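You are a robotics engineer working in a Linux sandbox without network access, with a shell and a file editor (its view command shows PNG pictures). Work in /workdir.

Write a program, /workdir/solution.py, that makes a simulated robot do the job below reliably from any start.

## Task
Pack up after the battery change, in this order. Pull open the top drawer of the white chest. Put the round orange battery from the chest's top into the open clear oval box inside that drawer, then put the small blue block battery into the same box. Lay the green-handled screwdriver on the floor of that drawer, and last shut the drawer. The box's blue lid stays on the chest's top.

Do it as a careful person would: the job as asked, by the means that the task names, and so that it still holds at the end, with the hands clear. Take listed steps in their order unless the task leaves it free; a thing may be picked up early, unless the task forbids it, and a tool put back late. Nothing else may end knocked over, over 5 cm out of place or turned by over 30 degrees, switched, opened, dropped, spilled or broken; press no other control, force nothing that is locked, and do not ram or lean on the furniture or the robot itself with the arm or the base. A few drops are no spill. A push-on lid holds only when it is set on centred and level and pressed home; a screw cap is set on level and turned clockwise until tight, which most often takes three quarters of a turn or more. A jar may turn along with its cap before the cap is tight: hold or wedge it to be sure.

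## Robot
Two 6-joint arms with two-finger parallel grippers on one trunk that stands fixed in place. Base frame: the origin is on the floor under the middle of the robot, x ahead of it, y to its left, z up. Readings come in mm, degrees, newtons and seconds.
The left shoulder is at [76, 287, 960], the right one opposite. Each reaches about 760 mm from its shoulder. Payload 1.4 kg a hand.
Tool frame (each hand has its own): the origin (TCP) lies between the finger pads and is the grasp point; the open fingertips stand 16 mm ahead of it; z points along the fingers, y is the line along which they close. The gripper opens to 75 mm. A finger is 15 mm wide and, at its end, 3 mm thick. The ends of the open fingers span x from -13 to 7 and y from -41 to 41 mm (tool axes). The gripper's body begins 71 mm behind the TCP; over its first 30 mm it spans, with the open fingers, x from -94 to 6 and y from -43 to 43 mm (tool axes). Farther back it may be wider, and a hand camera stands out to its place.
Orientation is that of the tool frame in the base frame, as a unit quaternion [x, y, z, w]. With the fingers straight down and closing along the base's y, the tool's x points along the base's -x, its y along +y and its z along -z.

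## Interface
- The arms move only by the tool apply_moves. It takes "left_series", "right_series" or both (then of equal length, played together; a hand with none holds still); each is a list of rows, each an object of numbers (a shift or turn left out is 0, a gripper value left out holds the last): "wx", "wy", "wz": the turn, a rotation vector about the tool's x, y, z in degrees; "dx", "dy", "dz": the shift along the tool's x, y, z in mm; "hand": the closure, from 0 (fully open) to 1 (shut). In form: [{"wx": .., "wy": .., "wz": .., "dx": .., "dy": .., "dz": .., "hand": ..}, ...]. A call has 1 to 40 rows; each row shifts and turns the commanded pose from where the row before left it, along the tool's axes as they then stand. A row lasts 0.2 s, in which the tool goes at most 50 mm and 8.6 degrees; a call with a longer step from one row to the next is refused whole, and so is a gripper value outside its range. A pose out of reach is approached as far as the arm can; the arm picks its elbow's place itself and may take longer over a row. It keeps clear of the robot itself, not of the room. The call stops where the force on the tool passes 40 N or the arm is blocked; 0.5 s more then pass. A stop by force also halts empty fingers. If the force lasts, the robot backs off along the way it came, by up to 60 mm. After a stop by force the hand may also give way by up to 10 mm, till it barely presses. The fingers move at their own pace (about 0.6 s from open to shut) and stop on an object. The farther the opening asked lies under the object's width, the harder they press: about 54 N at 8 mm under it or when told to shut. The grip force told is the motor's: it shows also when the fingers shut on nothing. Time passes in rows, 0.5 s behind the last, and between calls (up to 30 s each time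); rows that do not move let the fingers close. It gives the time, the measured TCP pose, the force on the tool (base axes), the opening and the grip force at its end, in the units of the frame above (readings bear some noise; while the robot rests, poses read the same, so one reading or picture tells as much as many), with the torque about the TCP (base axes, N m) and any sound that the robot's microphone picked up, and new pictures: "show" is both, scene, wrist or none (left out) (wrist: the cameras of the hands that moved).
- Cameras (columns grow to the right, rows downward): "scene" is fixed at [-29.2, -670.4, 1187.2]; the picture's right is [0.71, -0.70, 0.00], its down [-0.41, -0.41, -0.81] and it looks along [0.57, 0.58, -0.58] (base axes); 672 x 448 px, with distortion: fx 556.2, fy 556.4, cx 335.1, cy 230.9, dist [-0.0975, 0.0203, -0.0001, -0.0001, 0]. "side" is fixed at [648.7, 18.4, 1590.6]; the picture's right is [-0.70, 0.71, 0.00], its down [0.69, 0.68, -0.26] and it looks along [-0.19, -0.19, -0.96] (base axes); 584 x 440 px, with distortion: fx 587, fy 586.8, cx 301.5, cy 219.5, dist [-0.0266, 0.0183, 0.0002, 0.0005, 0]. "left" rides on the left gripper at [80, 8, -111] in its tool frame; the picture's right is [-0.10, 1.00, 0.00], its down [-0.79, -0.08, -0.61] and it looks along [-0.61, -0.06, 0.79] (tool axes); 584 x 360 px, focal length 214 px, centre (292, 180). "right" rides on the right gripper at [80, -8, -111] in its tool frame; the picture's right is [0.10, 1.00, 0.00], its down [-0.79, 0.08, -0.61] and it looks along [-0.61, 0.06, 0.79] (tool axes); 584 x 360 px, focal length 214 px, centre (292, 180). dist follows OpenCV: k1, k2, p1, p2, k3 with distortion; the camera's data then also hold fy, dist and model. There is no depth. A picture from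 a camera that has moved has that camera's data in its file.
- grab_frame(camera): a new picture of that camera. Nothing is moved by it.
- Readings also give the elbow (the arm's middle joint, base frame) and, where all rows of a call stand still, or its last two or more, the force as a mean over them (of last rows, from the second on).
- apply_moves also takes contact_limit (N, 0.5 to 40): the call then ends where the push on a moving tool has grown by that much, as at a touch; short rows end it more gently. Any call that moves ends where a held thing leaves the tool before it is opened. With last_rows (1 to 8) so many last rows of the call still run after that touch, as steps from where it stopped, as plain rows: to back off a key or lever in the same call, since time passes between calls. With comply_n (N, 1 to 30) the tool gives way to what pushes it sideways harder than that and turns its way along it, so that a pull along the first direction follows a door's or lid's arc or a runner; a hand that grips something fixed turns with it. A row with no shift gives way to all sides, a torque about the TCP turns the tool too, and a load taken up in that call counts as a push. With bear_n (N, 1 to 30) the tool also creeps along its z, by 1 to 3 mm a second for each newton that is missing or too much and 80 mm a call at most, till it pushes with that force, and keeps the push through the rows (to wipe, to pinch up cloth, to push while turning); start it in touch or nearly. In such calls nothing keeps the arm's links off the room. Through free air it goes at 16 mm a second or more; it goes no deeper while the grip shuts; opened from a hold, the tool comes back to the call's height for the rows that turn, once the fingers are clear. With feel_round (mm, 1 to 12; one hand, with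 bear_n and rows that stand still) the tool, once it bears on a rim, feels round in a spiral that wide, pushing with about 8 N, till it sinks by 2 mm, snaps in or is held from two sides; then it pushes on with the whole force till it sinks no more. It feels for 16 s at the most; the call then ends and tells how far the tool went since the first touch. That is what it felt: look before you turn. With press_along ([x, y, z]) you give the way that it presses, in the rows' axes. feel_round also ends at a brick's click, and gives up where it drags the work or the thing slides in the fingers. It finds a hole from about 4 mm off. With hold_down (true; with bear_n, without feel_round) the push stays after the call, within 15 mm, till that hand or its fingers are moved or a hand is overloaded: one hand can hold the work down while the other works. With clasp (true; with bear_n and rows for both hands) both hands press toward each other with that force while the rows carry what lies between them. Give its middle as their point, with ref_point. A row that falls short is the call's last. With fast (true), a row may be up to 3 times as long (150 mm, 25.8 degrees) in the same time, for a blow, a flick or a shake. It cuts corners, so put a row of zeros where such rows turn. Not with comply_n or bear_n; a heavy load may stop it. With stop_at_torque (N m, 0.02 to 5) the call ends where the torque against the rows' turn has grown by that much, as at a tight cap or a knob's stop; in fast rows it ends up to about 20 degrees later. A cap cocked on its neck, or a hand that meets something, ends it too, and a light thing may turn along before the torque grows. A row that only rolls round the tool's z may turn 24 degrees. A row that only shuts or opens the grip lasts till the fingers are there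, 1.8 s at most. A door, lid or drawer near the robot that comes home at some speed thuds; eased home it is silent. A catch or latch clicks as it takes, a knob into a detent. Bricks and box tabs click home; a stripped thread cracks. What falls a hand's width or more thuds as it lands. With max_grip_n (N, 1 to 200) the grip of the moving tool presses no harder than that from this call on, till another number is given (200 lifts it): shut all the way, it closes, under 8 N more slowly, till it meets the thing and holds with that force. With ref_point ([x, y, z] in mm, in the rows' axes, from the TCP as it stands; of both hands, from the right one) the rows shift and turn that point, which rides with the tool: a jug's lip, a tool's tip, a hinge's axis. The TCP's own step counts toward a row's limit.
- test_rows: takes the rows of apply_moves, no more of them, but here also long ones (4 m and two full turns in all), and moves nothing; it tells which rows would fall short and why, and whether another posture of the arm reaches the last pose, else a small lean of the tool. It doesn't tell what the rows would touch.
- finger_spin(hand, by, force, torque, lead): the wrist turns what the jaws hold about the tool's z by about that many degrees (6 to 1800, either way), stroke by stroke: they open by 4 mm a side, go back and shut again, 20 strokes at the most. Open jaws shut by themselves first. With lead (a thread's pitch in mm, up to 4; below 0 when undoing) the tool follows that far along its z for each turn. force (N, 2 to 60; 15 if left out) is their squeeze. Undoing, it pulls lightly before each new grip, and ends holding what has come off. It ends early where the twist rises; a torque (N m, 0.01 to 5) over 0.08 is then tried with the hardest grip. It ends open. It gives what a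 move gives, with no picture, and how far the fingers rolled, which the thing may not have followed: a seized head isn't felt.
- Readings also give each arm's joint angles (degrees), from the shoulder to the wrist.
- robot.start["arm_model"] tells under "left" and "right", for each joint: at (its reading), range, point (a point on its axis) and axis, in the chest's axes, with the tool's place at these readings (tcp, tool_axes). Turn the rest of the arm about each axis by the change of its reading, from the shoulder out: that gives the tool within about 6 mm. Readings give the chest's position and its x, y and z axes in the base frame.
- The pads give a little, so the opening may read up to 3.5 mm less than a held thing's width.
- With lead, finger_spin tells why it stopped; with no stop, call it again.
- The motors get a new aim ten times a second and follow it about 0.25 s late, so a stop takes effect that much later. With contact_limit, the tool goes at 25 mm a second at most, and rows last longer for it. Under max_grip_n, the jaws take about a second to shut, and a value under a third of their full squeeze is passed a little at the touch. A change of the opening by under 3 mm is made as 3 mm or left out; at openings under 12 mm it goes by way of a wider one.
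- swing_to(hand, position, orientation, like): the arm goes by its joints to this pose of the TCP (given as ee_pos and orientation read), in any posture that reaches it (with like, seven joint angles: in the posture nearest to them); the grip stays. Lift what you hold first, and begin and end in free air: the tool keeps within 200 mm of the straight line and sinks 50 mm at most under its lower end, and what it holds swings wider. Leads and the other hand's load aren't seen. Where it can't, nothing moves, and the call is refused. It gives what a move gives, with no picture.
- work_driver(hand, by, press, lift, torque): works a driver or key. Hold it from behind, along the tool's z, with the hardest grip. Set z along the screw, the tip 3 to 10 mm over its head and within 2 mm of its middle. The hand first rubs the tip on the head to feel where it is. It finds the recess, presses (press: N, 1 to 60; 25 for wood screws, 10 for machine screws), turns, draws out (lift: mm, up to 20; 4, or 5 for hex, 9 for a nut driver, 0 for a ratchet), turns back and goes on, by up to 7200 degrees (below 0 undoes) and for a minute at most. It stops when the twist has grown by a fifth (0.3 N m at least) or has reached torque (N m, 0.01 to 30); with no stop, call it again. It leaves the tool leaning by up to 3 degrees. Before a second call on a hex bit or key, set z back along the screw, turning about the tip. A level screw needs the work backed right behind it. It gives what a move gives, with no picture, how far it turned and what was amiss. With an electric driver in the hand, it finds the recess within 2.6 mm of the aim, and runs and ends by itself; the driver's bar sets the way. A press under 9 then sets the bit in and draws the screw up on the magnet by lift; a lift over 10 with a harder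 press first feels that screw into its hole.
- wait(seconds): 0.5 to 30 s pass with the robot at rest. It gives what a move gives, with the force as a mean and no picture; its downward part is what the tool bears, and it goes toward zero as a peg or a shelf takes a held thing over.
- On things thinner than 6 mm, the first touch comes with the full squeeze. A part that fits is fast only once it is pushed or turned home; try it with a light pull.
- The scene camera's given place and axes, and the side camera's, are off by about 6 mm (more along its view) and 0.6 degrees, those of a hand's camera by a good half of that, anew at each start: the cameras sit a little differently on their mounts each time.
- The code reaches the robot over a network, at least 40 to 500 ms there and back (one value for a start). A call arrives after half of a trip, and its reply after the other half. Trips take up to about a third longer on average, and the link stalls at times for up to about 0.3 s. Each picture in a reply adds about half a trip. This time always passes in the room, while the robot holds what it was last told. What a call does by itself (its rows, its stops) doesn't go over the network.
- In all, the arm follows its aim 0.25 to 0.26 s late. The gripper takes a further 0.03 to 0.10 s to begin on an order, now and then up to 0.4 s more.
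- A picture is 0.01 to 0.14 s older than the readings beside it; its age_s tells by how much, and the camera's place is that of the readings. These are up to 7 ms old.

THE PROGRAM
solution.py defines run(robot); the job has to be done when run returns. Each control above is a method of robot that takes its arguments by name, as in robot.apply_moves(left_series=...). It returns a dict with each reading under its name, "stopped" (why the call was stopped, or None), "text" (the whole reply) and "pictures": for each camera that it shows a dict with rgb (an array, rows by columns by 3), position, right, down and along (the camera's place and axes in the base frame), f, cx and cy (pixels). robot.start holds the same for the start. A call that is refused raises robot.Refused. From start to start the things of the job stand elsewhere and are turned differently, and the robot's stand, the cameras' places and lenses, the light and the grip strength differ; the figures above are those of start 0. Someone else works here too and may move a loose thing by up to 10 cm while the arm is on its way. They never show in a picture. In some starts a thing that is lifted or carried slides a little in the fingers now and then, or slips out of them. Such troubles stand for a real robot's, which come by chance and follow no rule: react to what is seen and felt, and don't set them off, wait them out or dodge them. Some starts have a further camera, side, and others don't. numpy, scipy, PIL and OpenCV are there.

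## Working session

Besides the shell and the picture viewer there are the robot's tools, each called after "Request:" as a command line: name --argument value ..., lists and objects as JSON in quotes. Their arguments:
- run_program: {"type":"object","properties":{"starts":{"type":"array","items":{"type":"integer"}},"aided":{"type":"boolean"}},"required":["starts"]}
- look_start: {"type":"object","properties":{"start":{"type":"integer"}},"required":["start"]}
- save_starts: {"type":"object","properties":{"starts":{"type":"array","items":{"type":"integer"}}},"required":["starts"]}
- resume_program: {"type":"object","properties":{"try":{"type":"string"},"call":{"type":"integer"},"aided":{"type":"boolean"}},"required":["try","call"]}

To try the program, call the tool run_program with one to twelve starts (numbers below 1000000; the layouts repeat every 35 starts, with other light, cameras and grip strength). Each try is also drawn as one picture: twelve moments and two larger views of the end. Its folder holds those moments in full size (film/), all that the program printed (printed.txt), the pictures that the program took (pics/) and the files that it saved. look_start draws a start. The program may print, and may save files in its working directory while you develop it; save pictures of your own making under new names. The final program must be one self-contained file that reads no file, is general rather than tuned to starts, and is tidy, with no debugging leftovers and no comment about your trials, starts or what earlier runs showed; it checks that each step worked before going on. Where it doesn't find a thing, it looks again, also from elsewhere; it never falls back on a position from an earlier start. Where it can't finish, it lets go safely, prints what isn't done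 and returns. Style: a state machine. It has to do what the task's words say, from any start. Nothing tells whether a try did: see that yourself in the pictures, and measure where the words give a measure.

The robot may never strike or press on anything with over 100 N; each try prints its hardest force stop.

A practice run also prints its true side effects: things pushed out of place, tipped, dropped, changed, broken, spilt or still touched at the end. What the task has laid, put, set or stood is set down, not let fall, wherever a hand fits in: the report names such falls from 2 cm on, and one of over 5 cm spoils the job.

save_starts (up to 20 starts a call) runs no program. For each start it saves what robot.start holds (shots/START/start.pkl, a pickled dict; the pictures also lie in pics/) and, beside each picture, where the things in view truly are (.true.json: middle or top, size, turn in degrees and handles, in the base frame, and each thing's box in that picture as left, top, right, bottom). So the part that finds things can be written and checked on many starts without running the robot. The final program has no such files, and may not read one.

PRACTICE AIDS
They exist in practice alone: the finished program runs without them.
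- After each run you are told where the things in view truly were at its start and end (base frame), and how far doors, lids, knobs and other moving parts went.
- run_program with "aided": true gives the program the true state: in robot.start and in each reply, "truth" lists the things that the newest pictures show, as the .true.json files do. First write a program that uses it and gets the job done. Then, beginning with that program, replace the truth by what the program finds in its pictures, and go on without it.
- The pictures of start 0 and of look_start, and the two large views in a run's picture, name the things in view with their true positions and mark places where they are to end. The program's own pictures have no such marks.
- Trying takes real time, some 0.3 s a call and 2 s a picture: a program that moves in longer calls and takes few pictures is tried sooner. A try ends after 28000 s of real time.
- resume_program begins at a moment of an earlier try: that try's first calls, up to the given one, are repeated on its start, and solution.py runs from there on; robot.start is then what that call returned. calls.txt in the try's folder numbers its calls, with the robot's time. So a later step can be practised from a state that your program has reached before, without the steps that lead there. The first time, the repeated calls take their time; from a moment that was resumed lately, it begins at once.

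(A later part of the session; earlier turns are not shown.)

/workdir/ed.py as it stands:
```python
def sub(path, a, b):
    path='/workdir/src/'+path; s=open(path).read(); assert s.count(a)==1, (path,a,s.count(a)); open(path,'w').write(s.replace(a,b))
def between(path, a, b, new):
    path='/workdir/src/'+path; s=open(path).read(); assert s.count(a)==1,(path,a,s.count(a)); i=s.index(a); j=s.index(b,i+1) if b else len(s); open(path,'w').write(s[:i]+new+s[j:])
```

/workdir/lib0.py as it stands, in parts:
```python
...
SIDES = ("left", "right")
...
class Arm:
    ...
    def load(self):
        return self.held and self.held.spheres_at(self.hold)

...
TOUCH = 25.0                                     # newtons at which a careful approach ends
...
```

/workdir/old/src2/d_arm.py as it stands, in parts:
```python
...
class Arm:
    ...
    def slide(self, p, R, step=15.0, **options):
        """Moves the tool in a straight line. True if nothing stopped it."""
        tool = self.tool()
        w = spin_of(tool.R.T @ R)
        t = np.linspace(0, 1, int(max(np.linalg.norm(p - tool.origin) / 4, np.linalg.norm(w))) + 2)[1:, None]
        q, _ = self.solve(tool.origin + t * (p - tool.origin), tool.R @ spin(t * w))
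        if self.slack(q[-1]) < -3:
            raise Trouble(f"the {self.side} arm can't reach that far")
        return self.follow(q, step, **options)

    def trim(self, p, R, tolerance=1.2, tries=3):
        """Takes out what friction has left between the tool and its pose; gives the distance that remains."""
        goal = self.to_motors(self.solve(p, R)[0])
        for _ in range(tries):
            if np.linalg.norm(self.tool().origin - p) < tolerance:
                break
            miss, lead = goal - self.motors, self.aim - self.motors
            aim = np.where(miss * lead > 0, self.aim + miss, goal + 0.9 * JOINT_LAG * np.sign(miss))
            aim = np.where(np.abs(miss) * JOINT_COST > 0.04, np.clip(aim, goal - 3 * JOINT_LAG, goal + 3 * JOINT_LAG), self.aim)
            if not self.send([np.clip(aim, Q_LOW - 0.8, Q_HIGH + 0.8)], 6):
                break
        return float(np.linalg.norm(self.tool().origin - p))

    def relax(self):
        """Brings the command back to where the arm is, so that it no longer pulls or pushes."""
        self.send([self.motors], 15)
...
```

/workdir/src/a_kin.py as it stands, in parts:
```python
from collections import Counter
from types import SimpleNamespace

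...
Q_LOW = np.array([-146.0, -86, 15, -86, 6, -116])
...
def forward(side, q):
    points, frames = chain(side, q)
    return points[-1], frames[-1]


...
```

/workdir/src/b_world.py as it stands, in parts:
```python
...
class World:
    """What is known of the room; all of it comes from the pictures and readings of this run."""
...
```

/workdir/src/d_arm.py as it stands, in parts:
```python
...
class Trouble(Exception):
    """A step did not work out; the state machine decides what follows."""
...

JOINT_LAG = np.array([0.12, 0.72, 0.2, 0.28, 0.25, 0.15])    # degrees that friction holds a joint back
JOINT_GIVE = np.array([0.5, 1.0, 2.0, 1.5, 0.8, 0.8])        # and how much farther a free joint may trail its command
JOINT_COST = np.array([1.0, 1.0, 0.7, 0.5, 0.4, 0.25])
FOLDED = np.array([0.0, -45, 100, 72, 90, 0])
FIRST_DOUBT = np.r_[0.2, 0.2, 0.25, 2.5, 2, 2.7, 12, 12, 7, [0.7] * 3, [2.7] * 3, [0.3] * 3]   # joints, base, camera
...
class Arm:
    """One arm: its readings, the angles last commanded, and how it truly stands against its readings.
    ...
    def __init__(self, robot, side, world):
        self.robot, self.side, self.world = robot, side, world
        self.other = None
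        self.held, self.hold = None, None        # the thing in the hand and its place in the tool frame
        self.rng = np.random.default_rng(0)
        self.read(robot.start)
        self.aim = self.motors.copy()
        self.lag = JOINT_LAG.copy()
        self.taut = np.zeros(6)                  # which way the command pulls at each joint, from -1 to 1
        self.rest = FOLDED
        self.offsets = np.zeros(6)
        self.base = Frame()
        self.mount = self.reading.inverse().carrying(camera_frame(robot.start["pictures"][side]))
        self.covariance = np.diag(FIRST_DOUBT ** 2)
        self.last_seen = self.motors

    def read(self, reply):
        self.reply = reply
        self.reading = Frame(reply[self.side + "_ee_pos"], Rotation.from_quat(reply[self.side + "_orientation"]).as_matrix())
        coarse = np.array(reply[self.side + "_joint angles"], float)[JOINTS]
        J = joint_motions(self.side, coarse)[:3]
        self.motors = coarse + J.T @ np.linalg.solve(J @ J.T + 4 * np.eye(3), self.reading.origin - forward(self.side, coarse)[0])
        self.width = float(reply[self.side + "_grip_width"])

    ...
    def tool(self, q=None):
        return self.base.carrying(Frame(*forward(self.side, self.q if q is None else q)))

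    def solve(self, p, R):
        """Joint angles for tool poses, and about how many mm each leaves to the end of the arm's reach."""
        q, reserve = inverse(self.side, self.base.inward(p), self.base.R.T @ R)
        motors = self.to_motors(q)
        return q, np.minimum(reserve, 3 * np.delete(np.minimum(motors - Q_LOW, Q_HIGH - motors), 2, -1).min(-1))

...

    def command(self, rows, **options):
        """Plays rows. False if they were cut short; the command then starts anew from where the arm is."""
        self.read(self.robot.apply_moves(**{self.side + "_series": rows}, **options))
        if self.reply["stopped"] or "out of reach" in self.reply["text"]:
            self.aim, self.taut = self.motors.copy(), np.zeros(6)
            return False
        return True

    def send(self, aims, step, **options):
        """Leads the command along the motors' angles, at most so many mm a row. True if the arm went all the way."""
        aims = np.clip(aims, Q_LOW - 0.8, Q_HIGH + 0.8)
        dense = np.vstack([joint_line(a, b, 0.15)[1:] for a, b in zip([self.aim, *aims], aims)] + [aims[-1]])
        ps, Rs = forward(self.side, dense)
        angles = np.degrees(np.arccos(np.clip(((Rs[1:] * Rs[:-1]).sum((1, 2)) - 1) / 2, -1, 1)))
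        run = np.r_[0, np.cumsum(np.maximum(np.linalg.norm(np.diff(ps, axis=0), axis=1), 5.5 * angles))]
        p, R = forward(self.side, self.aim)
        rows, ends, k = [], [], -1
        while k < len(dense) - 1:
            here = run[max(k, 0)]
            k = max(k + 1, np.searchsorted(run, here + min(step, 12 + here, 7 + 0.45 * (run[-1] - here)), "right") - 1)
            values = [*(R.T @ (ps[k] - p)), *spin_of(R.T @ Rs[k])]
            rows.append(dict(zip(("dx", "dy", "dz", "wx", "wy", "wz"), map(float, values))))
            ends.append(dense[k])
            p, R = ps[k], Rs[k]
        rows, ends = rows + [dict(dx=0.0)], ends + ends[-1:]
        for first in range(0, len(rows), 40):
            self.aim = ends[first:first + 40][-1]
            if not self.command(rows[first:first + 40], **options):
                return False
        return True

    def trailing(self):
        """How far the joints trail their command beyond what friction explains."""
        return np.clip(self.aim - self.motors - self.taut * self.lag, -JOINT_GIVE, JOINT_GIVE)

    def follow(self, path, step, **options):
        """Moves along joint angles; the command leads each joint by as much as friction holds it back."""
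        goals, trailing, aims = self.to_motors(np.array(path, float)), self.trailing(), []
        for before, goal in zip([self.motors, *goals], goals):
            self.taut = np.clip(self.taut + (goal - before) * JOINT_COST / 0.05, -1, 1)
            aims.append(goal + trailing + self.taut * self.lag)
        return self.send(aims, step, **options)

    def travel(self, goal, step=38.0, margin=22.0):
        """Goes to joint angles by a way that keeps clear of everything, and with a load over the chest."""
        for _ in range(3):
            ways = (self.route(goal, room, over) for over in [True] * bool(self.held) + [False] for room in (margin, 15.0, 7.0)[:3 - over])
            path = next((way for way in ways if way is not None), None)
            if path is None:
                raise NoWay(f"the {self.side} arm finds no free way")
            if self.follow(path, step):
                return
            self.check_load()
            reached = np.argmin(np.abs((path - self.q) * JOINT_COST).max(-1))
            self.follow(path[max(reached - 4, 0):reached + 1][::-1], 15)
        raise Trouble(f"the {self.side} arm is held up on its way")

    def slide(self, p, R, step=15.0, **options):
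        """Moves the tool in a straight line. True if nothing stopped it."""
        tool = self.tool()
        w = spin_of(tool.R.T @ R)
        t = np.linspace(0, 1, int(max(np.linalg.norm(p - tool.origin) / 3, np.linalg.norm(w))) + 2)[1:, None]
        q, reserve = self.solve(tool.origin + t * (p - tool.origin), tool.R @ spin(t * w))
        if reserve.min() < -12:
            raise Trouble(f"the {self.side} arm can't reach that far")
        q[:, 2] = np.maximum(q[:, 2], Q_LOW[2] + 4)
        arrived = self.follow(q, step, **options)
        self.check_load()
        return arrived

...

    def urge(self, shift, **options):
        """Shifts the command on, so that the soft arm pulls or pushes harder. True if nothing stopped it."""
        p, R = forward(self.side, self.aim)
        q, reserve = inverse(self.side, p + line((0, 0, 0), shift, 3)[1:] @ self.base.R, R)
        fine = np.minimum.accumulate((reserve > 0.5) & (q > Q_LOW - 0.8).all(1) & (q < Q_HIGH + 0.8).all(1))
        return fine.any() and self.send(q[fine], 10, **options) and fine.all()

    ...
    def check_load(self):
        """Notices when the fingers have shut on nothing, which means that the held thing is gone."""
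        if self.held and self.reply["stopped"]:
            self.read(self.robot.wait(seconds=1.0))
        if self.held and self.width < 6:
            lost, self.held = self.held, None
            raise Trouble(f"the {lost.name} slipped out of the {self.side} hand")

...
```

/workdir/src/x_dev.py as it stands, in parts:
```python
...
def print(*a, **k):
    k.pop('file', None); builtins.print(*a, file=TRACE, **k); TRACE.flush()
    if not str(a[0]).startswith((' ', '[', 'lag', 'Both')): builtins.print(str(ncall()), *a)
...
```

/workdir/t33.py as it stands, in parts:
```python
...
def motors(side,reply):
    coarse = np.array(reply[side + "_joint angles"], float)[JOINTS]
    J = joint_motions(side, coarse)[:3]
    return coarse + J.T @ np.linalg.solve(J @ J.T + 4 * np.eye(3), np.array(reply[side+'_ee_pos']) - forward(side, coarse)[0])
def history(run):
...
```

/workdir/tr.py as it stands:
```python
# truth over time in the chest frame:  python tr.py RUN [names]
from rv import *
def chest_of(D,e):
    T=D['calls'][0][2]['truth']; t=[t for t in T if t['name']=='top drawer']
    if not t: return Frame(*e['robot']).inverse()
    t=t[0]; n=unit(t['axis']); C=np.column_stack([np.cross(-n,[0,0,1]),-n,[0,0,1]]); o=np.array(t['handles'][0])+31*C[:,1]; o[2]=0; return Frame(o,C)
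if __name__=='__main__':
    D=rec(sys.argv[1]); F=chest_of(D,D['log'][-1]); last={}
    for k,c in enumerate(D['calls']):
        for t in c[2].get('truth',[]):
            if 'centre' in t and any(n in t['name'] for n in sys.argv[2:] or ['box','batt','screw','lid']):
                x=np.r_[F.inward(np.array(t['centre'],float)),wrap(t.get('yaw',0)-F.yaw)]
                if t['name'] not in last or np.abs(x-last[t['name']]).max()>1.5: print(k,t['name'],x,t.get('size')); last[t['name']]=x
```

```bash
cd /workdir && export OMP_NUM_THREADS=1 OPENBLAS_NUM_THREADS=1; grep -l swing_to *.py old/* -r | head; python - <<'E'
import pickle
D=pickle.load(open('runs/018_start17/rec.pkl','rb'))
for k in (90,91,94,97,128): print(k,D['calls'][k][2]['text'][:900],'\n',list(D['calls'][k][2].keys()),'\n')
E
```

```text
dev.py
90 t: 214.2
left_ee_pos: [396.6, 21.2, 566.8]
left_orientation: [-0.431, 0.881, -0.087, 0.175]
left_wrist_force: [0.9, -1.5, -3.1]
left_torque: [-0.01, 0.04, -0.01]
left_grip_width: 25.7
left_grip_force: 60.1
left_joint angles: [39.3, 73.0, 0.0, 100.0, -11.1, 104.0, 89.2]
left_elbow: [270.9, 126.8, 1036.9]
right_ee_pos: [230.3, -300.2, 1168.6]
right_orientation: [-0.029, 0.88, -0.005, 0.473]
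right_wrist_force: [0.6, 1.0, 0.9]
right_torque: [0.03, -0.03, -0.04]
right_grip_width: 20.0
right_grip_force: 0.1
right_joint angles: [-1.0, -45.5, 0.0, 99.4, 69.7, 88.0, -3.8]
right_elbow: [-108.1, -297.1, 1145.0]
left joints allow a turn about the tool's z of: [210.0, -20.0]
chest position: [-0.0, -0.0, 959.9]
chest axes: [[1.0, 0.0, 0.0], [0.0, 1.0, 0.0], [0.0, 0.0, 1.0]] 
 ['stopped', 'text', 't', 'left_ee_pos', 'left_orientation', 'left_wrist_force', 'left_torque', 'left_grip_width', 'left_grip_force', 'left_joint angles', 'left_elbow', 'right_ee_pos', 'right_orientation', 'right_wrist_force', 'right_torque', 'right_grip_width', 'right_grip_force', 'right_joint angles', 'right_elbow', "left joints allow a turn about the tool's z of", 'chest position', 'chest axes', 'truth', 'pictures'] 

91 t: 217.8
left_ee_pos: [408.9, 7.1, 543.2]
left_orientation: [-0.431, 0.88, -0.113, 0.165]
left_wrist_force: [0.0, 0.4, 1.2]
left_torque: [0.05, 0.09, -0.03]
left_grip_width: 25.7
left_grip_force: 60.0
left_joint angles: [38.8, 79.3, 0.0, 92.9, -12.4, 101.4, 88.9]
left_elbow: [278.1, 125.0, 1009.0]
right_ee_pos: [230.4, -300.2, 1168.6]
right_orientation: [-0.029, 0.88, -0.005, 0.473]
right_wrist_force: [0.0, 0.0, 0.2]
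right_torque: [0.01, 0.02, 0.02]
right_grip_width: 20.0
right_grip_force: 0.0
right_joint angles: [-1.0, -45.5, 0.0, 99.4, 69.7, 88.0, -3.8]
right_elbow: [-108.1, -297.1, 1145.0]
left joints allow a turn about the tool's z of: [210.0, -20.0]
chest position: [-0.0, -0.0, 959.9]
chest axes: [[1.0, 0.0, 0.0001], [0.0, 1.0, 0.0], [-0.0001, 0.0, 1.0]]
stopped in row 6 (left hand): the force on the tool changed by as much as was asked; the commanded pose now lies on the row's line 
 ['stopped', 'text', 't', 'left_ee_pos', 'left_orientation', 'left_wrist_force', 'left_torque', 'left_grip_width', 'left_grip_force', 'left_joint angles', 'left_elbow', 'right_ee_pos', 'right_orientation', 'right_wrist_force', 'right_torque', 'right_grip_width', 'right_grip_force', 'right_joint angles', 'right_elbow', "left joints allow a turn about the tool's z of", 'chest position', 'chest axes', 'stopped in row 6 (left hand)', 'truth', 'pictures'] 

94 t: 223.1
left_ee_pos: [404.0, 7.2, 541.6]
left_orientation: [-0.426, 0.888, -0.102, 0.142]
left_wrist_force: [0.7, 1.3, 0.1]
left_torque: [0.01, 0.05, -0.05]
left_grip_width: 25.7
left_grip_force: 60.1
left_joint angles: [38.3, 79.6, 0.0, 91.5, -9.0, 99.4, 88.2]
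left_elbow: [279.0, 127.1, 1007.8]
right_ee_pos: [230.4, -300.2, 1168.6]
right_orientation: [-0.029, 0.88, -0.005, 0.473]
right_wrist_force: [-0.3, 0.4, -0.4]
right_torque: [0.02, 0.01, 0.01]
right_grip_width: 20.0
right_grip_force: 0.0
right_joint angles: [-1.0, -45.5, 0.0, 99.4, 69.7, 88.0, -3.8]
right_elbow: [-108.1, -297.1, 1145.0]
left joints allow a turn about the tool's z of: [210.0, -20.0]
chest position: [-0.0, -0.0, 959.9]
chest axes: [[1.0, 0.0, 0.0001], [0.0, 1.0, 0.0], [-0.0001, 0.0, 1.0]]
stops so far: 1, the hardest at 40 N
stopped in row 2 (left hand): the force on the tool passed its limit at 40 N (the readings a 
 ['stopped', 'text', 't', 'left_ee_pos', 'left_orientation', 'left_wrist_force', 'left_torque', 'left_grip_width', 'left_grip_force', 'left_joint angles', 'left_elbow', 'right_ee_pos', 'right_orientation', 'right_wrist_force', 'right_torque', 'right_grip_width', 'right_grip_force', 'right_joint angles', 'right_elbow', "left joints allow a turn about the tool's z of", 'chest position', 'chest axes', 'stops so far', 'stopped in row 2 (left hand)', 'truth', 'pictures'] 

97 t: 229.2
left_ee_pos: [400.1, 12.6, 517.5]
left_orientation: [-0.424, 0.893, -0.085, 0.128]
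left_wrist_force: [4.4, -1.1, -13.2]
left_torque: [-0.12, -0.07, 0.03]
left_grip_width: 25.7
left_grip_force: 59.9
left_joint angles: [37.8, 84.3, 0.0, 86.6, -6.3, 98.6, 87.4]
left_elbow: [282.9, 127.1, 985.9]
right_ee_pos: [230.4, -300.1, 1168.6]
right_orientation: [-0.03, 0.88, -0.004, 0.473]
right_wrist_force: [-0.7, -0.5, 0.2]
right_torque: [0.02, 0.01, 0.02]
right_grip_width: 20.0
right_grip_force: 0.0
right_joint angles: [-0.9, -45.5, 0.0, 99.4, 69.7, 88.1, -3.8]
right_elbow: [-108.1, -297.1, 1145.0]
left joints allow a turn about the tool's z of: [210.0, -30.0]
chest position: [0.1, -0.0, 959.9]
chest axes: [[1.0, -0.0001, -0.0001], [0.0001, 1.0, 0.0], [0.0001, 0.0, 1.0]]
stops so far: 2, the hardest at 45 N
stopped in row 7 (left hand): the force on the tool passed its limit at 45 N (the r 
 ['stopped', 'text', 't', 'left_ee_pos', 'left_orientation', 'left_wrist_force', 'left_torque', 'left_grip_width', 'left_grip_force', 'left_joint angles', 'left_elbow', 'right_ee_pos', 'right_orientation', 'right_wrist_force', 'right_torque', 'right_grip_width', 'right_grip_force', 'right_joint angles', 'right_elbow', "left joints allow a turn about the tool's z of", 'chest position', 'chest axes', 'stops so far', 'stopped in row 7 (left hand)', 'truth', 'pictures'] 

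128 t: 315.4
left_ee_pos: [427.7, 67.0, 525.4]
left_orientation: [0.863, 0.465, -0.162, 0.111]
left_wrist_force: [-0.1, -0.1, -0.6]
left_torque: [-0.08, 0.05, -0.06]
left_grip_width: 25.6
left_grip_force: 60.0
left_joint angles: [29.3, 86.5, 0.0, 72.3, 20.4, 67.4, -93.9]
left_elbow: [307.1, 161.1, 975.9]
right_ee_pos: [230.4, -300.2, 1168.7]
right_orientation: [-0.029, 0.88, -0.005, 0.473]
right_wrist_force: [-0.2, 0.3, 0.2]
right_torque: [0.01, -0.01, -0.03]
right_grip_width: 20.0
right_grip_force: 0.1
right_joint angles: [-1.0, -45.5, 0.0, 99.4, 69.7, 88.0, -3.8]
right_elbow: [-108.1, -297.1, 1145.0]
left joints allow a turn about the tool's z of: [20.0, -220.0]
chest position: [-0.0, -0.0, 959.9]
chest axes: [[1.0, 0.0, 0.0], [0.0, 1.0, 0.0], [0.0, 0.0, 1.0]]
stops so far: 2, the hardest at 45 N
stopped in row 7 (left hand): the force on the tool changed by as much as was asked; the comma 
 ['stopped', 'text', 't', 'left_ee_pos', 'left_orientation', 'left_wrist_force', 'left_torque', 'left_grip_width', 'left_grip_force', 'left_joint angles', 'left_elbow', 'right_ee_pos', 'right_orientation', 'right_wrist_force', 'right_torque', 'right_grip_width', 'right_grip_force', 'right_joint angles', 'right_elbow', "left joints allow a turn about the tool's z of", 'chest position', 'chest axes', 'stops so far', 'stopped in row 7 (left hand)', 'truth', 'pictures'] 
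```

```bash
cd /workdir && cat src/a_kin.py src/b_world.py src/c_view.py src/d_arm.py > solution.py && cat >> solution.py <<'E'

np.set_printoptions(precision=2,suppress=True,linewidth=200)
def run(robot):
    W=World(); side='left'
    r=robot.grab_frame(camera='left')
    print(list(r.keys()))
    robot.start['pictures']=r['pictures']
    a=Arm(robot,side,W)
    def wiggle():
        for d in ([0,-4,4,4,4,4],[0,4,-4,-4,-4,-4]):
            a.send([a.aim+np.array(d)*[1,1,1,1,1,1]],15); print('  trail',a.aim-a.motors)
    print('start',a.motors); wiggle()
    for k in range(2):
        rp=a.reply; m=a.motors.copy(); p,R=forward(side,m)
        r=robot.swing_to(hand=side,position=list(map(float,p)),orientation=list(map(float,Rotation.from_matrix(R).as_quat())),like=list(rp[side+'_joint angles']))
        print(r['text'][:60],'...',r['text'][-200:]); a.read(r); a.aim=m; print('dt',r['t']-rp['t'],'moved',a.motors-m); wiggle()
E
grep -n swing_to dev.py; sed -n 95,102p runs/018_start17/calls.txt | cut -c1-150
```

```text
16:        p=np.array(p,float); r=s.r.swing_to(hand=s.side,position=p.tolist(),orientation=Rot.from_matrix(R).as_quat().tolist()); s.p,s.R=p,R; return s.rep(tag,r)
95 225.2 s apply_moves
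96 227.1 s wait
97 229.2 s apply_moves
98 231.3 s apply_moves
99 231.7 s grab_frame
100 233.4 s wait
101 243.3 s apply_moves
102 244.6 s apply_moves
```

Request:
resume_program --try "018_start17" --call 102 --aided true

```text
start 17: the program ran to its end; ended at 259 s after 9 calls; force stops 2, the hardest at 45 N; side effects: block battery is still touched; picture: runs/019_start17/film.png
truly, at the start (base frame, mm): top drawer middle [557.0, -73.0, 464.0], slid to 0.0 (shut 0.0, open 300.0); zinc-carbon battery middle [587.0, -68.0, 610.0], turned -89.0 degrees; block battery middle [421.0, -74.0, 612.0], turned -45.0 degrees; cross-head screwdriver middle [533.0, -185.0, 612.0], turned 33.0 degrees; blue box lid middle [707.0, -85.0, 608.0], turned -135.0 degrees
truly, at the end (base frame, mm): top drawer middle [351.0, 133.0, 464.0], slid to 291.0 (shut 0.0, open 300.0); zinc-carbon battery middle [477.0, 51.0, 435.0], turned -26.0 degrees; oval box middle [446.0, 65.0, 474.0], turned 147.0 degrees; block battery middle [419.0, 70.0, 572.0], turned 148.0 degrees; cross-head screwdriver middle [533.0, -185.0, 612.0], turned 33.0 degrees; top drawer inside top [393.0, 92.0, 425.0], turned -135.0 degrees; stubby flat screwdriver middle [375.0, -76.0, 434.0], turned -43.0 degrees; drawer lock middle [401.0, 352.0, 561.0], turned to -0.0 degrees (shut 0.0, open 90.0); blue box lid middle [707.0, -85.0, 608.0], turned -135.0 degrees; middle drawer middle [559.0, -75.0, 287.0], slid to 0.0 (shut 0.0, open 300.0)
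truly, parts that move: top drawer slides from 0 (shut) to 300 (open) mm: 0 at the start, 0 to 291.1 on the way, 291 at the end; middle drawer slides from 0 (shut) to 300 (open) mm: 0 at the start, 0 to 0 on the way, 0 at the end; bottom drawer slides from 0 (shut) to 300 (open) mm: 0 at the start, 0 to 0 on the way, 0 at the end; drawer lock turns from 0 (shut) to 90 (open) degrees: -0 at the start, -0 to -0 on the way, -0 at the end
['stopped', 'text', 'taken', 'truth', 'pictures']
start [ 33.22  73.25  89.89   8.78  72.09 -93.3 ]
  trail [-0.15 -1.35  0.07  0.27  0.68  0.69]
  trail [-0.19  0.04 -0.13 -0.53 -0.4  -0.01]
t: 250.2
left_ee_pos: [420.1, 53.2, 575.8]
left_orientation: ... , 99.4, 69.7, 88.0, -3.8]
right_elbow: [-107.9, -297.0, 1145.1]
chest position: [-0.0, -0.0, 959.9]
chest axes: [[1.0, 0.0, 0.0], [0.0, 1.0, 0.0], [0.0, 0.0, 1.0]]
stops so far: 2, the hardest at 45 N
dt 1.0999999999999943 moved [-0.01  0.02 -0.14 -0.03  0.11 -0.01]
  trail [ 0.11 -0.99  0.21  0.11  0.4   0.3 ]
  trail [ 0.07  0.54 -0.38 -0.29 -0.43 -0.1 ]
t: 255.2
left_ee_pos: [419.6, 55.6, 578.5]
left_orientation: ... , 99.4, 69.7, 88.0, -3.8]
right_elbow: [-107.9, -297.0, 1145.1]
chest position: [-0.0, -0.0, 959.9]
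chest axes: [[1.0, 0.0, 0.0], [0.0, 1.0, 0.0], [0.0, 0.0, 1.0]]
stops so far: 2, the hardest at 45 N
dt 1.1999999999999886 moved [-0.01 -0.05 -0.02  0.08  0.07 -0.  ]
  trail [ 0.08 -0.79 -0.09  0.4   0.55  0.5 ]
  trail [ 0.11  0.72 -0.36 -0.46 -0.17 -0.19]
```

```bash
cd /workdir && export OMP_NUM_THREADS=1 OPENBLAS_NUM_THREADS=1; cat > t34.py <<'E'
from t33 import *
rev=[[] for _ in range(6)]; same=[[] for _ in range(6)]; still=[[] for _ in range(6)]
for run in sorted(glob.glob('runs/01[5-8]*')):
    if 'start17' in run: continue
    H=history(run)
    for s in SIDES:
        last=np.zeros(6); per=[[] for _ in range(6)]
        for b,h in zip(H[s],H[s][1:]):
            da=h['aim']-b['aim']; dm=h['m']-b['m']; small=np.abs(da).max()<3.5 and np.abs(da).max()>0.01 and not 5<h['w']<13
            for j in range(6):
                if small:
                    if abs(da[j])<0.05: still[j].append(dm[j]*last[j])
                    elif np.sign(da[j])!=last[j]: rev[j].append((abs(da[j]),dm[j]*np.sign(da[j]))); per[j].append((da[j]-dm[j])*np.sign(da[j]))
                    else: same[j].append((abs(da[j]),dm[j]*np.sign(da[j])))
                d=np.diff(h['path'][:,j]); d=d[np.abs(d)>0.04]
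                if len(d): last[j]=np.sign(d[-1])
        if len(per[2])>8: print(run[5:],s,np.array([np.median(p) if p else np.nan for p in per]),np.array([np.std(p) if p else np.nan for p in per]))
for j in range(6):
    r=np.array(rev[j]); s=np.array(same[j]); P=[5,25,50,75,95]
    print(j,len(r),'rev lost',np.percentile(r[:,0]-r[:,1],P),'moved',np.percentile(r[:,1],P),'same lost',np.percentile(s[:,0]-s[:,1],P),'still',np.percentile(still[j],P))
E
python t34.py; grep -h '^lag' runs/01[5-8]*/trace.txt | head -12
```

```text
015_start12 left [0.18 1.19 0.27 0.21 0.3   nan] [0.01 0.66 0.26 0.2  0.12  nan]
015_start12 right [0.08 1.19 0.65 0.55 0.23 0.4 ] [0.11 0.46 0.5  0.49 0.18 0.31]
015_start2 right [0.11 1.49 0.44 0.29 0.44 0.46] [0.07 0.71 0.35 0.33 0.15 0.08]
015_start7 right [0.03 1.58 0.67 0.55 0.21 0.64] [0.09 0.23 0.29 0.32 0.1  0.07]
016_start13 left [0.11 1.35 0.27 0.35 0.27 0.35] [0.07 0.44 0.47 0.44 0.12 0.15]
016_start13 right [0.11 1.51 0.04 0.41 0.33 0.32] [0.05 0.49 0.49 0.31 0.09 0.12]
016_start18 right [0.07 1.54 0.45 0.14 0.28 0.26] [0.07 0.44 0.51 0.4  0.16 0.17]
016_start20 right [0.17 1.1  0.47 0.24 0.26 0.35] [0.05 0.44 0.36 0.4  0.22 0.13]
016_start22 right [0.1  1.15 0.55 0.39 0.44 0.26] [0.05 0.42 0.48 0.46 0.25 0.14]
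016_start29 right [0.03 1.32 0.68 0.51 0.21 0.12] [0.07 0.37 0.57 0.66 0.12 0.06]
016_start3 right [0.17 1.31 0.44 0.01 0.25 0.31] [0.07 0.6  0.36 0.63 0.12 0.12]
016_start31 right [0.15 1.56 0.42 0.32 0.38 0.27] [0.04 0.27 0.22 0.4  0.25 0.1 ]
016_start6 right [0.06 1.1  0.52 0.38 0.43 0.48] [0.09 0.42 0.53 0.57 0.17 0.17]
017_start1 right [0.1  1.62 0.56 0.48 0.43 0.31] [0.08 0.64 0.35 0.59 0.26 0.17]
017_start11 right [ 0.19  1.56  0.48 -0.04  0.27  0.31] [0.08 0.58 0.2  0.26 0.17 0.14]
017_start23 left [0.15 1.42 0.41 0.21 0.53 0.3 ] [0.08 0.45 0.59 0.52 0.2  0.19]
017_start24 right [0.11 1.41 0.29 0.35 0.28 0.26] [0.09 0.54 0.22 0.38 0.15 0.12]
017_start8 left [0.19 1.47 0.47 0.16 0.42 0.19] [0.13 0.46 0.34 0.5  0.25 0.14]
017_start8 right [0.18 1.62 0.34 0.24 0.27 0.31] [0.05 0.25 0.49 0.47 0.09 0.12]
018_start15 right [0.1  1.55 0.29 0.13 0.2  0.26] [0.06 0.31 0.35 0.38 0.31 0.14]
018_start19 right [0.13 1.67 0.4  0.3  0.39 0.4 ] [0.08 0.34 0.33 0.38 0.17 0.09]
018_start21 right [0.14 1.56 0.47 0.21 0.39 0.21] [0.08 0.44 0.54 0.38 0.23 0.11]
018_start25 left [0.12 1.6  0.64 0.47 0.46 0.31] [0.08 0.74 0.38 0.47 0.16 0.21]
018_start26 right [0.12 1.49 0.41 0.26 0.39 0.4 ] [0.12 0.17 0.36 0.37 0.13 0.3 ]
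018_start27 right [0.18 1.48 0.41 0.07 0.36 0.2 ] [0.11 0.41 0.22 0.36 0.15 0.15]
0 281 rev lost [-0.02  0.07  0.12  0.18  0.29] moved [0.   0.08 0.14 0.21 0.46] same lost [-0.19 -0.06  0.    0.06  0.13] still [-0.07 -0.02  0.01  0.04  0.11]
1 398 rev lost [0.09 1.   1.38 1.6  1.88] moved [-0.09  0.05  0.13  0.38  1.01] same lost [-0.42 -0.15 -0.    0.13  0.37] still [-0.14 -0.01  0.03  0.1   0.28]
2 487 rev lost [-0.33  0.16  0.42  0.68  1.04] moved [-0.18  0.11  0.47  0.93  2.09] same lost [-0.97 -0.4  -0.09  0.14  0.58] still [-0.12 -0.    0.07  0.24  0.52]
3 517 rev lost [-0.4   0.02  0.3   0.59  1.12] moved [-0.46  0.1   0.57  1.    1.56] same lost [-0.84 -0.39 -0.08  0.2   0.66] still [-0.41 -0.03  0.09  0.29  0.71]
4 294 rev lost [0.04 0.21 0.35 0.49 0.68] moved [-0.02  0.08  0.2   0.41  0.8 ] same lost [-0.32 -0.07  0.04  0.18  0.41] still [-0.09 -0.01  0.01  0.1   0.29]
5 151 rev lost [-0.02  0.19  0.29  0.45  0.64] moved [-0.    0.1   0.2   0.4   1.16] same lost [-0.38 -0.18 -0.03  0.09  0.29] still [-0.1  -0.    0.    0.1   0.21]
lag [0.09, 0.73, 0.06, 0.11, 0.18, 0.21] [0.04, 0.64, 0.33, 0.56, 0.22, 0.3] cpu 85.529769139
lag [0.06, 0.73, 0.08, 0.08, 0.11, 0.04] [0.07, 0.85, 0.4, 0.25, 0.23, 0.2] cpu 68.389508698
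lag [0.12, 0.74, 0.32, 0.32, 0.12, 0.15] [0.12, 0.72, 0.2, 0.28, 0.25, 0.15] cpu 48.699099146
lag [0.14, 0.53, 0.14, 0.21, 0.22, 0.15] [0.09, 0.87, 0.4, 0.32, 0.11, 0.27] cpu 90.562635254
lag [0.04, 0.41, 0.22, 0.2, 0.11, 0.11] [0.06, 0.73, 0.06, 0.08, 0.14, 0.23] cpu 103.46914892
lag [0.04, 0.74, 0.14, 0.32, 0.27, 0.15] [0.04, 0.81, 0.18, 0.19, 0.2, 0.15] cpu 82.854355188
lag [0.09, 0.58, 0.1, 0.13, 0.14, 0.15] [0.06, 0.54, 0.24, 0.2, 0.28, 0.29] cpu 70.297595185
lag [0.1, 0.68, 0.16, 0.09, 0.27, 0.15] [0.08, 0.59, 0.4, 0.56, 0.38, 0.18] cpu 77.523136313
lag [0.11, 0.46, 0.11, 0.12, 0.24, 0.15] [0.04, 0.64, 0.27, 0.39, 0.15, 0.08] cpu 71.024586749
lag [0.13, 0.71, 0.06, 0.22, 0.25, 0.2] [0.06, 0.68, 0.14, 0.38, 0.14, 0.26] cpu 69.475964843
lag [0.19, 0.57, 0.06, 0.17, 0.35, 0.19] [0.1, 0.89, 0.13, 0.08, 0.34, 0.17] cpu 63.465260238
lag [0.1, 0.43, 0.2, 0.11, 0.32, 0.14] [0.04, 0.5, 0.3, 0.34, 0.39, 0.26] cpu 73.010919967
```

```bash
cd /workdir && python - <<'E'
from ed import *
sub('src/d_arm.py','JOINT_LAG = np.array([0.12, 0.72, 0.2, 0.28, 0.25, 0.15])   ','JOINT_LAG = np.array([0.06, 0.7, 0.18, 0.13, 0.17, 0.14])    ')
E
cat src/a_kin.py src/b_world.py src/c_view.py src/d_arm.py > solution.py && sed -i 's/rows, ends = rows + \[dict(dx=0.0)\], ends + ends\[-1:\]/rows, ends = rows + [dict(dx=0.0)]*self.still, ends + ends[-1:]*self.still/' solution.py && cat >> solution.py <<'E'

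np.set_printoptions(precision=2,suppress=True,linewidth=200)
def run(robot):
    W=World(); side='left'
    r=robot.grab_frame(camera='left')
    robot.start['pictures']=r['pictures']
    a=Arm(robot,side,W); rng=np.random.default_rng(1)
    m=a.motors.copy(); p,R=forward(side,m)
    a.read(robot.swing_to(hand=side,position=list(map(float,p)),orientation=list(map(float,Rotation.from_matrix(R).as_quat())),like=list(a.reply[side+'_joint angles']))); a.aim=m
    T=a.tool(); p0,R=T.origin+[0,0,50],T.R
    res={}
    for k in range(20):
        d=rng.normal(size=3)*[8,8,5]
        for name,step,still,sl in (('fast1',8,1,8),('fast4',8,4,8),('slow1',1.5,1,8),('slow3',1.0,3,3)):
            a.still=still
            a.slide(p0+d+[0,0,25]+rng.normal(size=3)*4,R,15); p=p0+d
            a.slide(p,R,sl,contact_limit=25); es=[np.linalg.norm(a.tool().origin-p)]
            goal=a.solve(p,R)[0]
            for _ in range(3):
                if es[-1]>1.3: a.follow([np.where(np.abs(goal - a.q) * JOINT_COST > 0.06, goal, a.q)], step)
                es.append(np.linalg.norm(a.tool().origin-p))
            res.setdefault(name,[]).append(es)
    for n,e in res.items(): print(n,'mean',np.mean(e,0),'max',np.max(e,0))
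E
```

```text
Traceback (most recent call last):
  File "<stdin>", line 2, in <module>
  File "/workdir/ed.py", line 2, in sub
    path='/workdir/src/'+path; s=open(path).read(); assert s.count(a)==1, (path,a,s.count(a)); open(path,'w').write(s.replace(a,b))
                                 ~~~~^^^^^^
FileNotFoundError: [Errno 2] No such file or directory: '/workdir/src/src/d_arm.py'
```

Request:
resume_program --try "018_start17" --call 102 --aided true

```text
start 17: the program ran to its end; ended at 864 s after 275 calls; force stops 0; side effects: block battery is still touched; picture: runs/020_start17/film.png
truly, at the start (base frame, mm): top drawer middle [557.0, -73.0, 464.0], slid to 0.0 (shut 0.0, open 300.0); zinc-carbon battery middle [587.0, -68.0, 610.0], turned -89.0 degrees; block battery middle [421.0, -74.0, 612.0], turned -45.0 degrees; cross-head screwdriver middle [533.0, -185.0, 612.0], turned 33.0 degrees; blue box lid middle [707.0, -85.0, 608.0], turned -135.0 degrees
truly, at the end (base frame, mm): top drawer middle [351.0, 133.0, 464.0], slid to 291.0 (shut 0.0, open 300.0); zinc-carbon battery middle [477.0, 51.0, 435.0], turned -26.0 degrees; oval box middle [446.0, 65.0, 474.0], turned 147.0 degrees; block battery middle [424.0, 68.0, 612.0], turned 148.0 degrees; cross-head screwdriver middle [533.0, -185.0, 612.0], turned 33.0 degrees; top drawer inside top [393.0, 92.0, 425.0], turned -135.0 degrees; stubby flat screwdriver middle [375.0, -76.0, 434.0], turned -43.0 degrees; drawer lock middle [401.0, 352.0, 561.0], turned to -0.0 degrees (shut 0.0, open 90.0); blue box lid middle [707.0, -85.0, 608.0], turned -135.0 degrees; middle drawer middle [559.0, -75.0, 287.0], slid to 0.0 (shut 0.0, open 300.0)
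truly, parts that move: top drawer slides from 0 (shut) to 300 (open) mm: 0 at the start, 0 to 291 on the way, 291 at the end; drawer lock turns from 0 (shut) to 90 (open) degrees: -0 at the start, -0 to -0 on the way, -0 at the end; middle drawer slides from 0 (shut) to 300 (open) mm: 0 at the start, 0 to 0 on the way, 0 at the end
fast1 mean [2.21 1.55 1.61 1.52] max [7.68 3.98 4.72 5.98]
fast4 mean [1.68 1.25 0.93 1.07] max [3.69 3.2  2.07 4.79]
slow1 mean [1.72 1.38 1.23 1.15] max [3.79 2.88 3.06 2.84]
slow3 mean [2.24 1.55 1.48 1.47] max [6.05 3.95 4.89 4.35]
```

```bash
cd /workdir && export OMP_NUM_THREADS=1 OPENBLAS_NUM_THREADS=1; mkdir -p old/src5 && cp src/* old/src5/ && cat ed.py dl.py | head -40 && python - <<'E'
from ed import *
f='d_arm.py'
sub(f,'JOINT_LAG = np.array([0.12, 0.72, 0.2, 0.28, 0.25, 0.15])   ','JOINT_LAG = np.array([0.08, 0.7, 0.2, 0.18, 0.2, 0.15])     ')
sub(f,'''FOLDED = np.array''','''TOUCH = 25.0                                                 # newtons at which a careful move ends
FOLDED = np.array''')
sub(f,'''        self.read(robot.start)
        self.aim = self.motors.copy()
        self.lag = JOINT_LAG.copy()
        self.taut = np.zeros(6)                  # which way the command pulls at each joint, from -1 to 1
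''','''        self.read(robot.start)
        self.aim = self.motors.copy()
        self.taut = np.zeros(6)                  # which way the command pulls at each joint, from -1 to 1
        self.knocks = 0                          # how often the hand was held up; it then keeps more room
''')
sub(f,'''    def command(self, rows, **options):
        """Plays rows. False if they were cut short; the command then starts anew from where the arm is."""
        self.read(self.robot.apply_moves(**{self.side + "_series": rows}, **options))
        if self.reply["stopped"] or "out of reach" in self.reply["text"]:
            self.aim, self.taut = self.motors.copy(), np.zeros(6)
            return False
        return True
''','''    def start_anew(self):
        """Sets the command to where the arm is, since rows count from it and a stop leaves it elsewhere."""
        self.aim, self.taut = self.motors.copy(), np.zeros(6)
        p, R = forward(self.side, self.aim)
        with suppress(self.robot.Refused):
            self.read(self.robot.swing_to(hand=self.side, position=p.tolist(), orientation=Rotation.from_matrix(R).as_quat().tolist(),
                                          like=[float(angle) for angle in self.reply[self.side + "_joint angles"]]))

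    def command(self, rows, **options):
        """Plays rows. False if they were cut short."""
        self.read(self.robot.apply_moves(**{self.side + "_series": rows}, **options))
        whole = not self.reply["stopped"] and "out of reach" not in self.reply["text"]
        if not whole:
            self.start_anew()
        self.check_load()
        return whole
''')
sub(f,'rows, ends = rows + [dict(dx=0.0)], ends + ends[-1:]','rows, ends = rows + 4 * [dict(dx=0.0)], ends + 4 * ends[-1:]')
sub(f,'self.aim - self.motors - self.taut * self.lag','self.aim - self.motors - self.taut * JOINT_LAG')
sub(f,'aims.append(goal + trailing + self.taut * self.lag)','aims.append(goal + trailing + self.taut * JOINT_LAG)')
sub(f,'''                return
            self.check_load()
''','''                return
''')
between(f,'        arrived = self.follow(q, step, **options)','    def urge(','''        return self.follow(q, step, **options)

    def miss(self, p):
        return float(np.linalg.norm(self.tool().origin - p))

    def ease(self, p, R, step=15.0, allowed=10.0):
        """Moves the tool to a pose, ending at a touch, and takes out what friction leaves between the two."""
        goal = self.solve(p, R)[0]
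        goal[2] = max(goal[2], Q_LOW[2] + 4)
        free = self.slide(p, R, step, contact_limit=TOUCH)
        for _ in range(4):
            free = free and 1.5 < self.miss(p) < 12 and self.follow([np.where(np.abs(goal - self.q) * JOINT_COST > 0.06, goal, self.q)], 8)
        if self.miss(p) > allowed:
            self.knocks += 1
            raise Trouble(f"the {self.side} hand is held up")

''')
sub(f,'''        if self.held and self.reply["stopped"]:
            self.read(self.robot.wait(seconds=1.0))
''','')
sub('a_kin.py','from types import','from contextlib import suppress\nfrom types import')
E
sed -n '/def slide/,$p' src/d_arm.py
```

```text
def sub(path, a, b):
    path='/workdir/src/'+path; s=open(path).read(); assert s.count(a)==1, (path,a,s.count(a)); open(path,'w').write(s.replace(a,b))
def between(path, a, b, new):
    path='/workdir/src/'+path; s=open(path).read(); assert s.count(a)==1,(path,a,s.count(a)); i=s.index(a); j=s.index(b,i+1) if b else len(s); open(path,'w').write(s[:i]+new+s[j:])
import pickle,glob,cv2,numpy as np,subprocess,os,sys,time
subprocess.run('cat src/[a-w]_*.py > lib_%d.py'%os.getpid(),shell=True)
exec(compile(open('lib_%d.py'%os.getpid()).read(),'lib0.py','exec')); os.replace('lib_%d.py'%os.getpid(),'lib0.py')
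from vw import gain,sheet
from mont import load
from lay import layout
np.set_printoptions(precision=1,suppress=True,linewidth=200)
class Stub:
    def __init__(s,start): s.start=start
def setup(start):
    rb=Stub(start); W=World(); A={s:Arm(rb,s,W) for s in SIDES}; A['left'].other=A['right']; A['right'].other=A['left']
    return W,A,Eyes(rb,W,A)
def true_chest(s):
    T,C,H=layout(s); o=H-31*(-C[:,1]); o[2]=0; return Frame(o,C)
def show(v,txt='',W=None):
    im=gain(np.clip(np.exp(v.log[...,:1]+np.dstack([v.log[...,2],0*v.log[...,0],v.log[...,1]])-0.3*v.log[...,1:2]-0.2*v.log[...,2:])-0.08,0,9)*100)
    im[(v.hidden>0)&(np.indices(v.hidden.shape).sum(0)%6==0)]=(120,60,60)
    if W is not None:
        P=chest_outline(W,v)[0]
        if len(P): dots(im,v.project(P),(0,255,0))
    cv2.putText(im,txt,(4,16),0,0.5,(0,255,255),1); return im
def dots(im,px,col,r=8):
    for p in px:
        if np.abs(p).max()<2000: cv2.circle(im,tuple((p*8).astype(int)),r,col,-1,cv2.LINE_AA,3)
def replay(run):
    """old-format logs through the new Eyes; yields entry, W, A, E, view"""
    D=pickle.load(open(run+'/log.pkl','rb')); s=int(run.split('start')[1]); st=load(s); W,A,E=setup(st)
    E.find_chest({c:E.view(c,st['pictures'][c]) for c in E.fixed}); true=Frame(D['chest'][0],turn(2,D['chest'][1]))
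    for e in D['log']:
        for k,a in A.items(): a.motors=e['q'][k]; a.width=e['width'][k]
        if abs(W.opening-e['opening'])>5: W.opening=e['opening']; W.doubt=3
        e['T']={k:dict(t,c=true.inward(t['centre']),a=t.get('yaw',0)-true.yaw) for k,t in e['truth'].items() if 'centre' in t}
        yield e,W,A,E,E.look(e['cam'],dict(e['pic'],rgb=cv2.imdecode(e['png'],1)))
def cached(x):
    v=View(dict(x['pic'],rgb=cv2.imdecode(x['png'],1)),Frame(*x['frame']),x['white']); v.hidden=np.unpackbits(x['hidden'])[:v.hidden.size].reshape(v.hidden.shape); v.sure=x['sure']
    W=World(); W.opening=x['opening']; W.robot=Frame(); return v,W
    def slide(self, p, R, step=15.0, **options):
        """Moves the tool in a straight line. True if nothing stopped it."""
        tool = self.tool()
        w = spin_of(tool.R.T @ R)
        t = np.linspace(0, 1, int(max(np.linalg.norm(p - tool.origin) / 3, np.linalg.norm(w))) + 2)[1:, None]
        q, reserve = self.solve(tool.origin + t * (p - tool.origin), tool.R @ spin(t * w))
        if reserve.min() < -12:
            raise Trouble(f"the {self.side} arm can't reach that far")
        q[:, 2] = np.maximum(q[:, 2], Q_LOW[2] + 4)
        return self.follow(q, step, **options)

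    def miss(self, p):
        return float(np.linalg.norm(self.tool().origin - p))

    def ease(self, p, R, step=15.0, allowed=10.0):
        """Moves the tool to a pose, ending at a touch, and takes out what friction leaves between the two."""
        goal = self.solve(p, R)[0]
        goal[2] = max(goal[2], Q_LOW[2] + 4)
        free = self.slide(p, R, step, contact_limit=TOUCH)
        for _ in range(4):
            free = free and 1.5 < self.miss(p) < 12 and self.follow([np.where(np.abs(goal - self.q) * JOINT_COST > 0.06, goal, self.q)], 8)
        if self.miss(p) > allowed:
            self.knocks += 1
            raise Trouble(f"the {self.side} hand is held up")

    def urge(self, shift, **options):
        """Shifts the command on, so that the soft arm pulls or pushes harder. True if nothing stopped it."""
        p, R = forward(self.side, self.aim)
        q, reserve = inverse(self.side, p + line((0, 0, 0), shift, 3)[1:] @ self.base.R, R)
        fine = np.minimum.accumulate((reserve > 0.5) & (q > Q_LOW - 0.8).all(1) & (q < Q_HIGH + 0.8).all(1))
        return fine.any() and self.send(q[fine], 10, **options) and fine.all()

    def relax(self):
        """Brings the command back to where the arm is, so that it no longer pulls or pushes."""
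        self.taut = np.zeros(6)
        self.send([self.motors], 15)

    def grip(self, width):
        self.command([{"hand": float(np.clip(1 - width / FULL_OPEN, 0, 1))}])

    def check_load(self):
        """Notices when the fingers have shut on nothing, which means that the held thing is gone."""
        if self.held and self.width < 6:
            lost, self.held = self.held, None
            raise Trouble(f"the {lost.name} slipped out of the {self.side} hand")

    def park(self):
        """Folds the arm and turns it out of the way."""
        q = np.tile(FOLDED, (13, 1))
        q[:, 0] = np.linspace(-60, 60, 13)
        room, own = self.clearance(q, self.width, self.load, self.other.q)
        self.rest = q[np.argmax(np.minimum(room, 70) + np.minimum(own, 30) - 0.3 * np.abs(q[:, 0]))]
        if np.abs(self.rest - self.q).max() > 12:
            self.travel(self.rest, margin=35.0)
```

```bash
cd /workdir && export OMP_NUM_THREADS=1 OPENBLAS_NUM_THREADS=1; python audit.py 015 016 017 018 | grep -v '!!' | cut -c1-200 | sed 's/zinc- z43[0-9] in; block z43[0-9] in; cross z43[0-9] out;//; s/trim max.*stops/stops/'; grep -h -E 'slipped|not where|lies differently|missed|been moved' runs/01[5-8]*/trace.txt | sort | uniq -c
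```

```text
015_start12 DONE box[30, 175, -104]; oval box moved 5/4;  falls l17,r37,r0; stops 3 relay 0 cpu 85
015_start2 DONE box[9, 110, 173];  falls l25,r47,r1; stops 0 relay 0 cpu 68
015_start6 FAIL box[-96, 268, -74]; zinc- z610 out; block z612 out; cross z612 out; falls ; stops 0 relay 0 cpu 48
015_start7 DONE box[-93, 153, 68]; oval box moved 6/2;  falls r91,r95,r0; stops 2 relay 0 cpu 90
016_start13 DONE box[40, 221, 99];  falls l32,r36,r0,l0; stops 0 relay 1 cpu 103
016_start18 DONE box[-1, 157, 99];  falls r41,r29,r0; stops 0 relay 0 cpu 82
016_start20 DONE box[-59, 262, 37];  falls r80,r87,r6; stops 0 relay 0 cpu 70
016_start22 DONE box[-77, 190, -153]; zinc- z435 in; block z441 in; cross z434 out; falls l23,r56,r0; stops 0 relay 0 cpu 77
016_start29 DONE box[-112, 172, 102];  falls r72,r80,r1; stops 0 relay 0 cpu 71
016_start3 DONE box[-69, 219, -36]; zinc- z435 in; block z441 in; cross z434 out; falls r72,r75,r0; stops 2 relay 0 cpu 69
016_start31 DONE box[-88, 134, 10]; zinc- z435 in; block z441 in; cross z434 out; falls r65,r59,r0; stops 0 relay 0 cpu 63
016_start6 DONE box[-96, 268, -74]; oval box moved 10/1; zinc- z435 in; block z452 in; cross z434 out; falls r95,r72,r0; stops 1 relay 0 cpu 73
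017_start1 DONE box[-117, 154, -98];  falls r77,r89,r0; stops 1 relay 0 cpu 78
017_start11 DONE box[-44, 283, 38];  falls r60,l70,r0; stops 1 relay 0 cpu 76
017_start14 DONE box[11, 221, 59];  falls l35,r42,r3; stops 1 relay 0 cpu 61
017_start23 DONE box[-47, 212, -33];  falls l17,l36,l2; stops 1 relay 0 cpu 61
017_start24 DONE box[-121, 146, 80];  falls r67,r57,r2; stops 2 relay 0 cpu 67
017_start4 DONE box[1, 278, -53]; zinc- z435 in; block z441 in; cross z434 out; falls r47,r66,r2; stops 0 relay 0 cpu 60
017_start5 DONE box[-15, 159, 29]; zinc- z435 in; block z441 in; cross z434 out; falls l26,l30,r0; stops 1 relay 0 cpu 82
017_start8 DONE box[-6, 241, -36]; zinc- z453 in; block z437 in; cross z434 out; falls l61,r74,r0,l0; stops 1 relay 1 cpu 77
018_start15 DONE box[22, 173, -70];  falls r31,r36,r3,r4; stops 1 relay 0 cpu 89
018_start16 DONE box[-63, 182, -46]; zinc- z435 in; block z441 in; cross z434 out; falls r23,r35,r3; stops 0 relay 0 cpu 44
018_start17 DONE box[-1, 264, -71]; oval box moved 22/-7;  falls r36,l39,l31,r3; stops 6 relay 0 cpu 84
018_start19 DONE box[-28, 285, 30];  falls r91,r94,r0; stops 0 relay 0 cpu 55
018_start21 DONE box[-65, 208, 121]; zinc- z435 in; block z452 in; cross z434 out; falls r28,r42,r0; stops 0 relay 0 cpu 54
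018_start25 DONE box[-58, 254, 72];  falls r0,l53,l48,l0,l0,l0,l0,l0; stops 1 relay 1 cpu 164
018_start26 DONE box[21, 195, 91];  falls l39,r34,r0,r0; stops 1 relay 0 cpu 81
018_start27 DONE box[-26, 195, -13];  falls r27,r36,r0; stops 0 relay 0 cpu 42
      1 deliver: the blue battery slipped out of the right hand
      3 deliver: the clear box has been moved
      2 pick: the blue battery lies differently now
```

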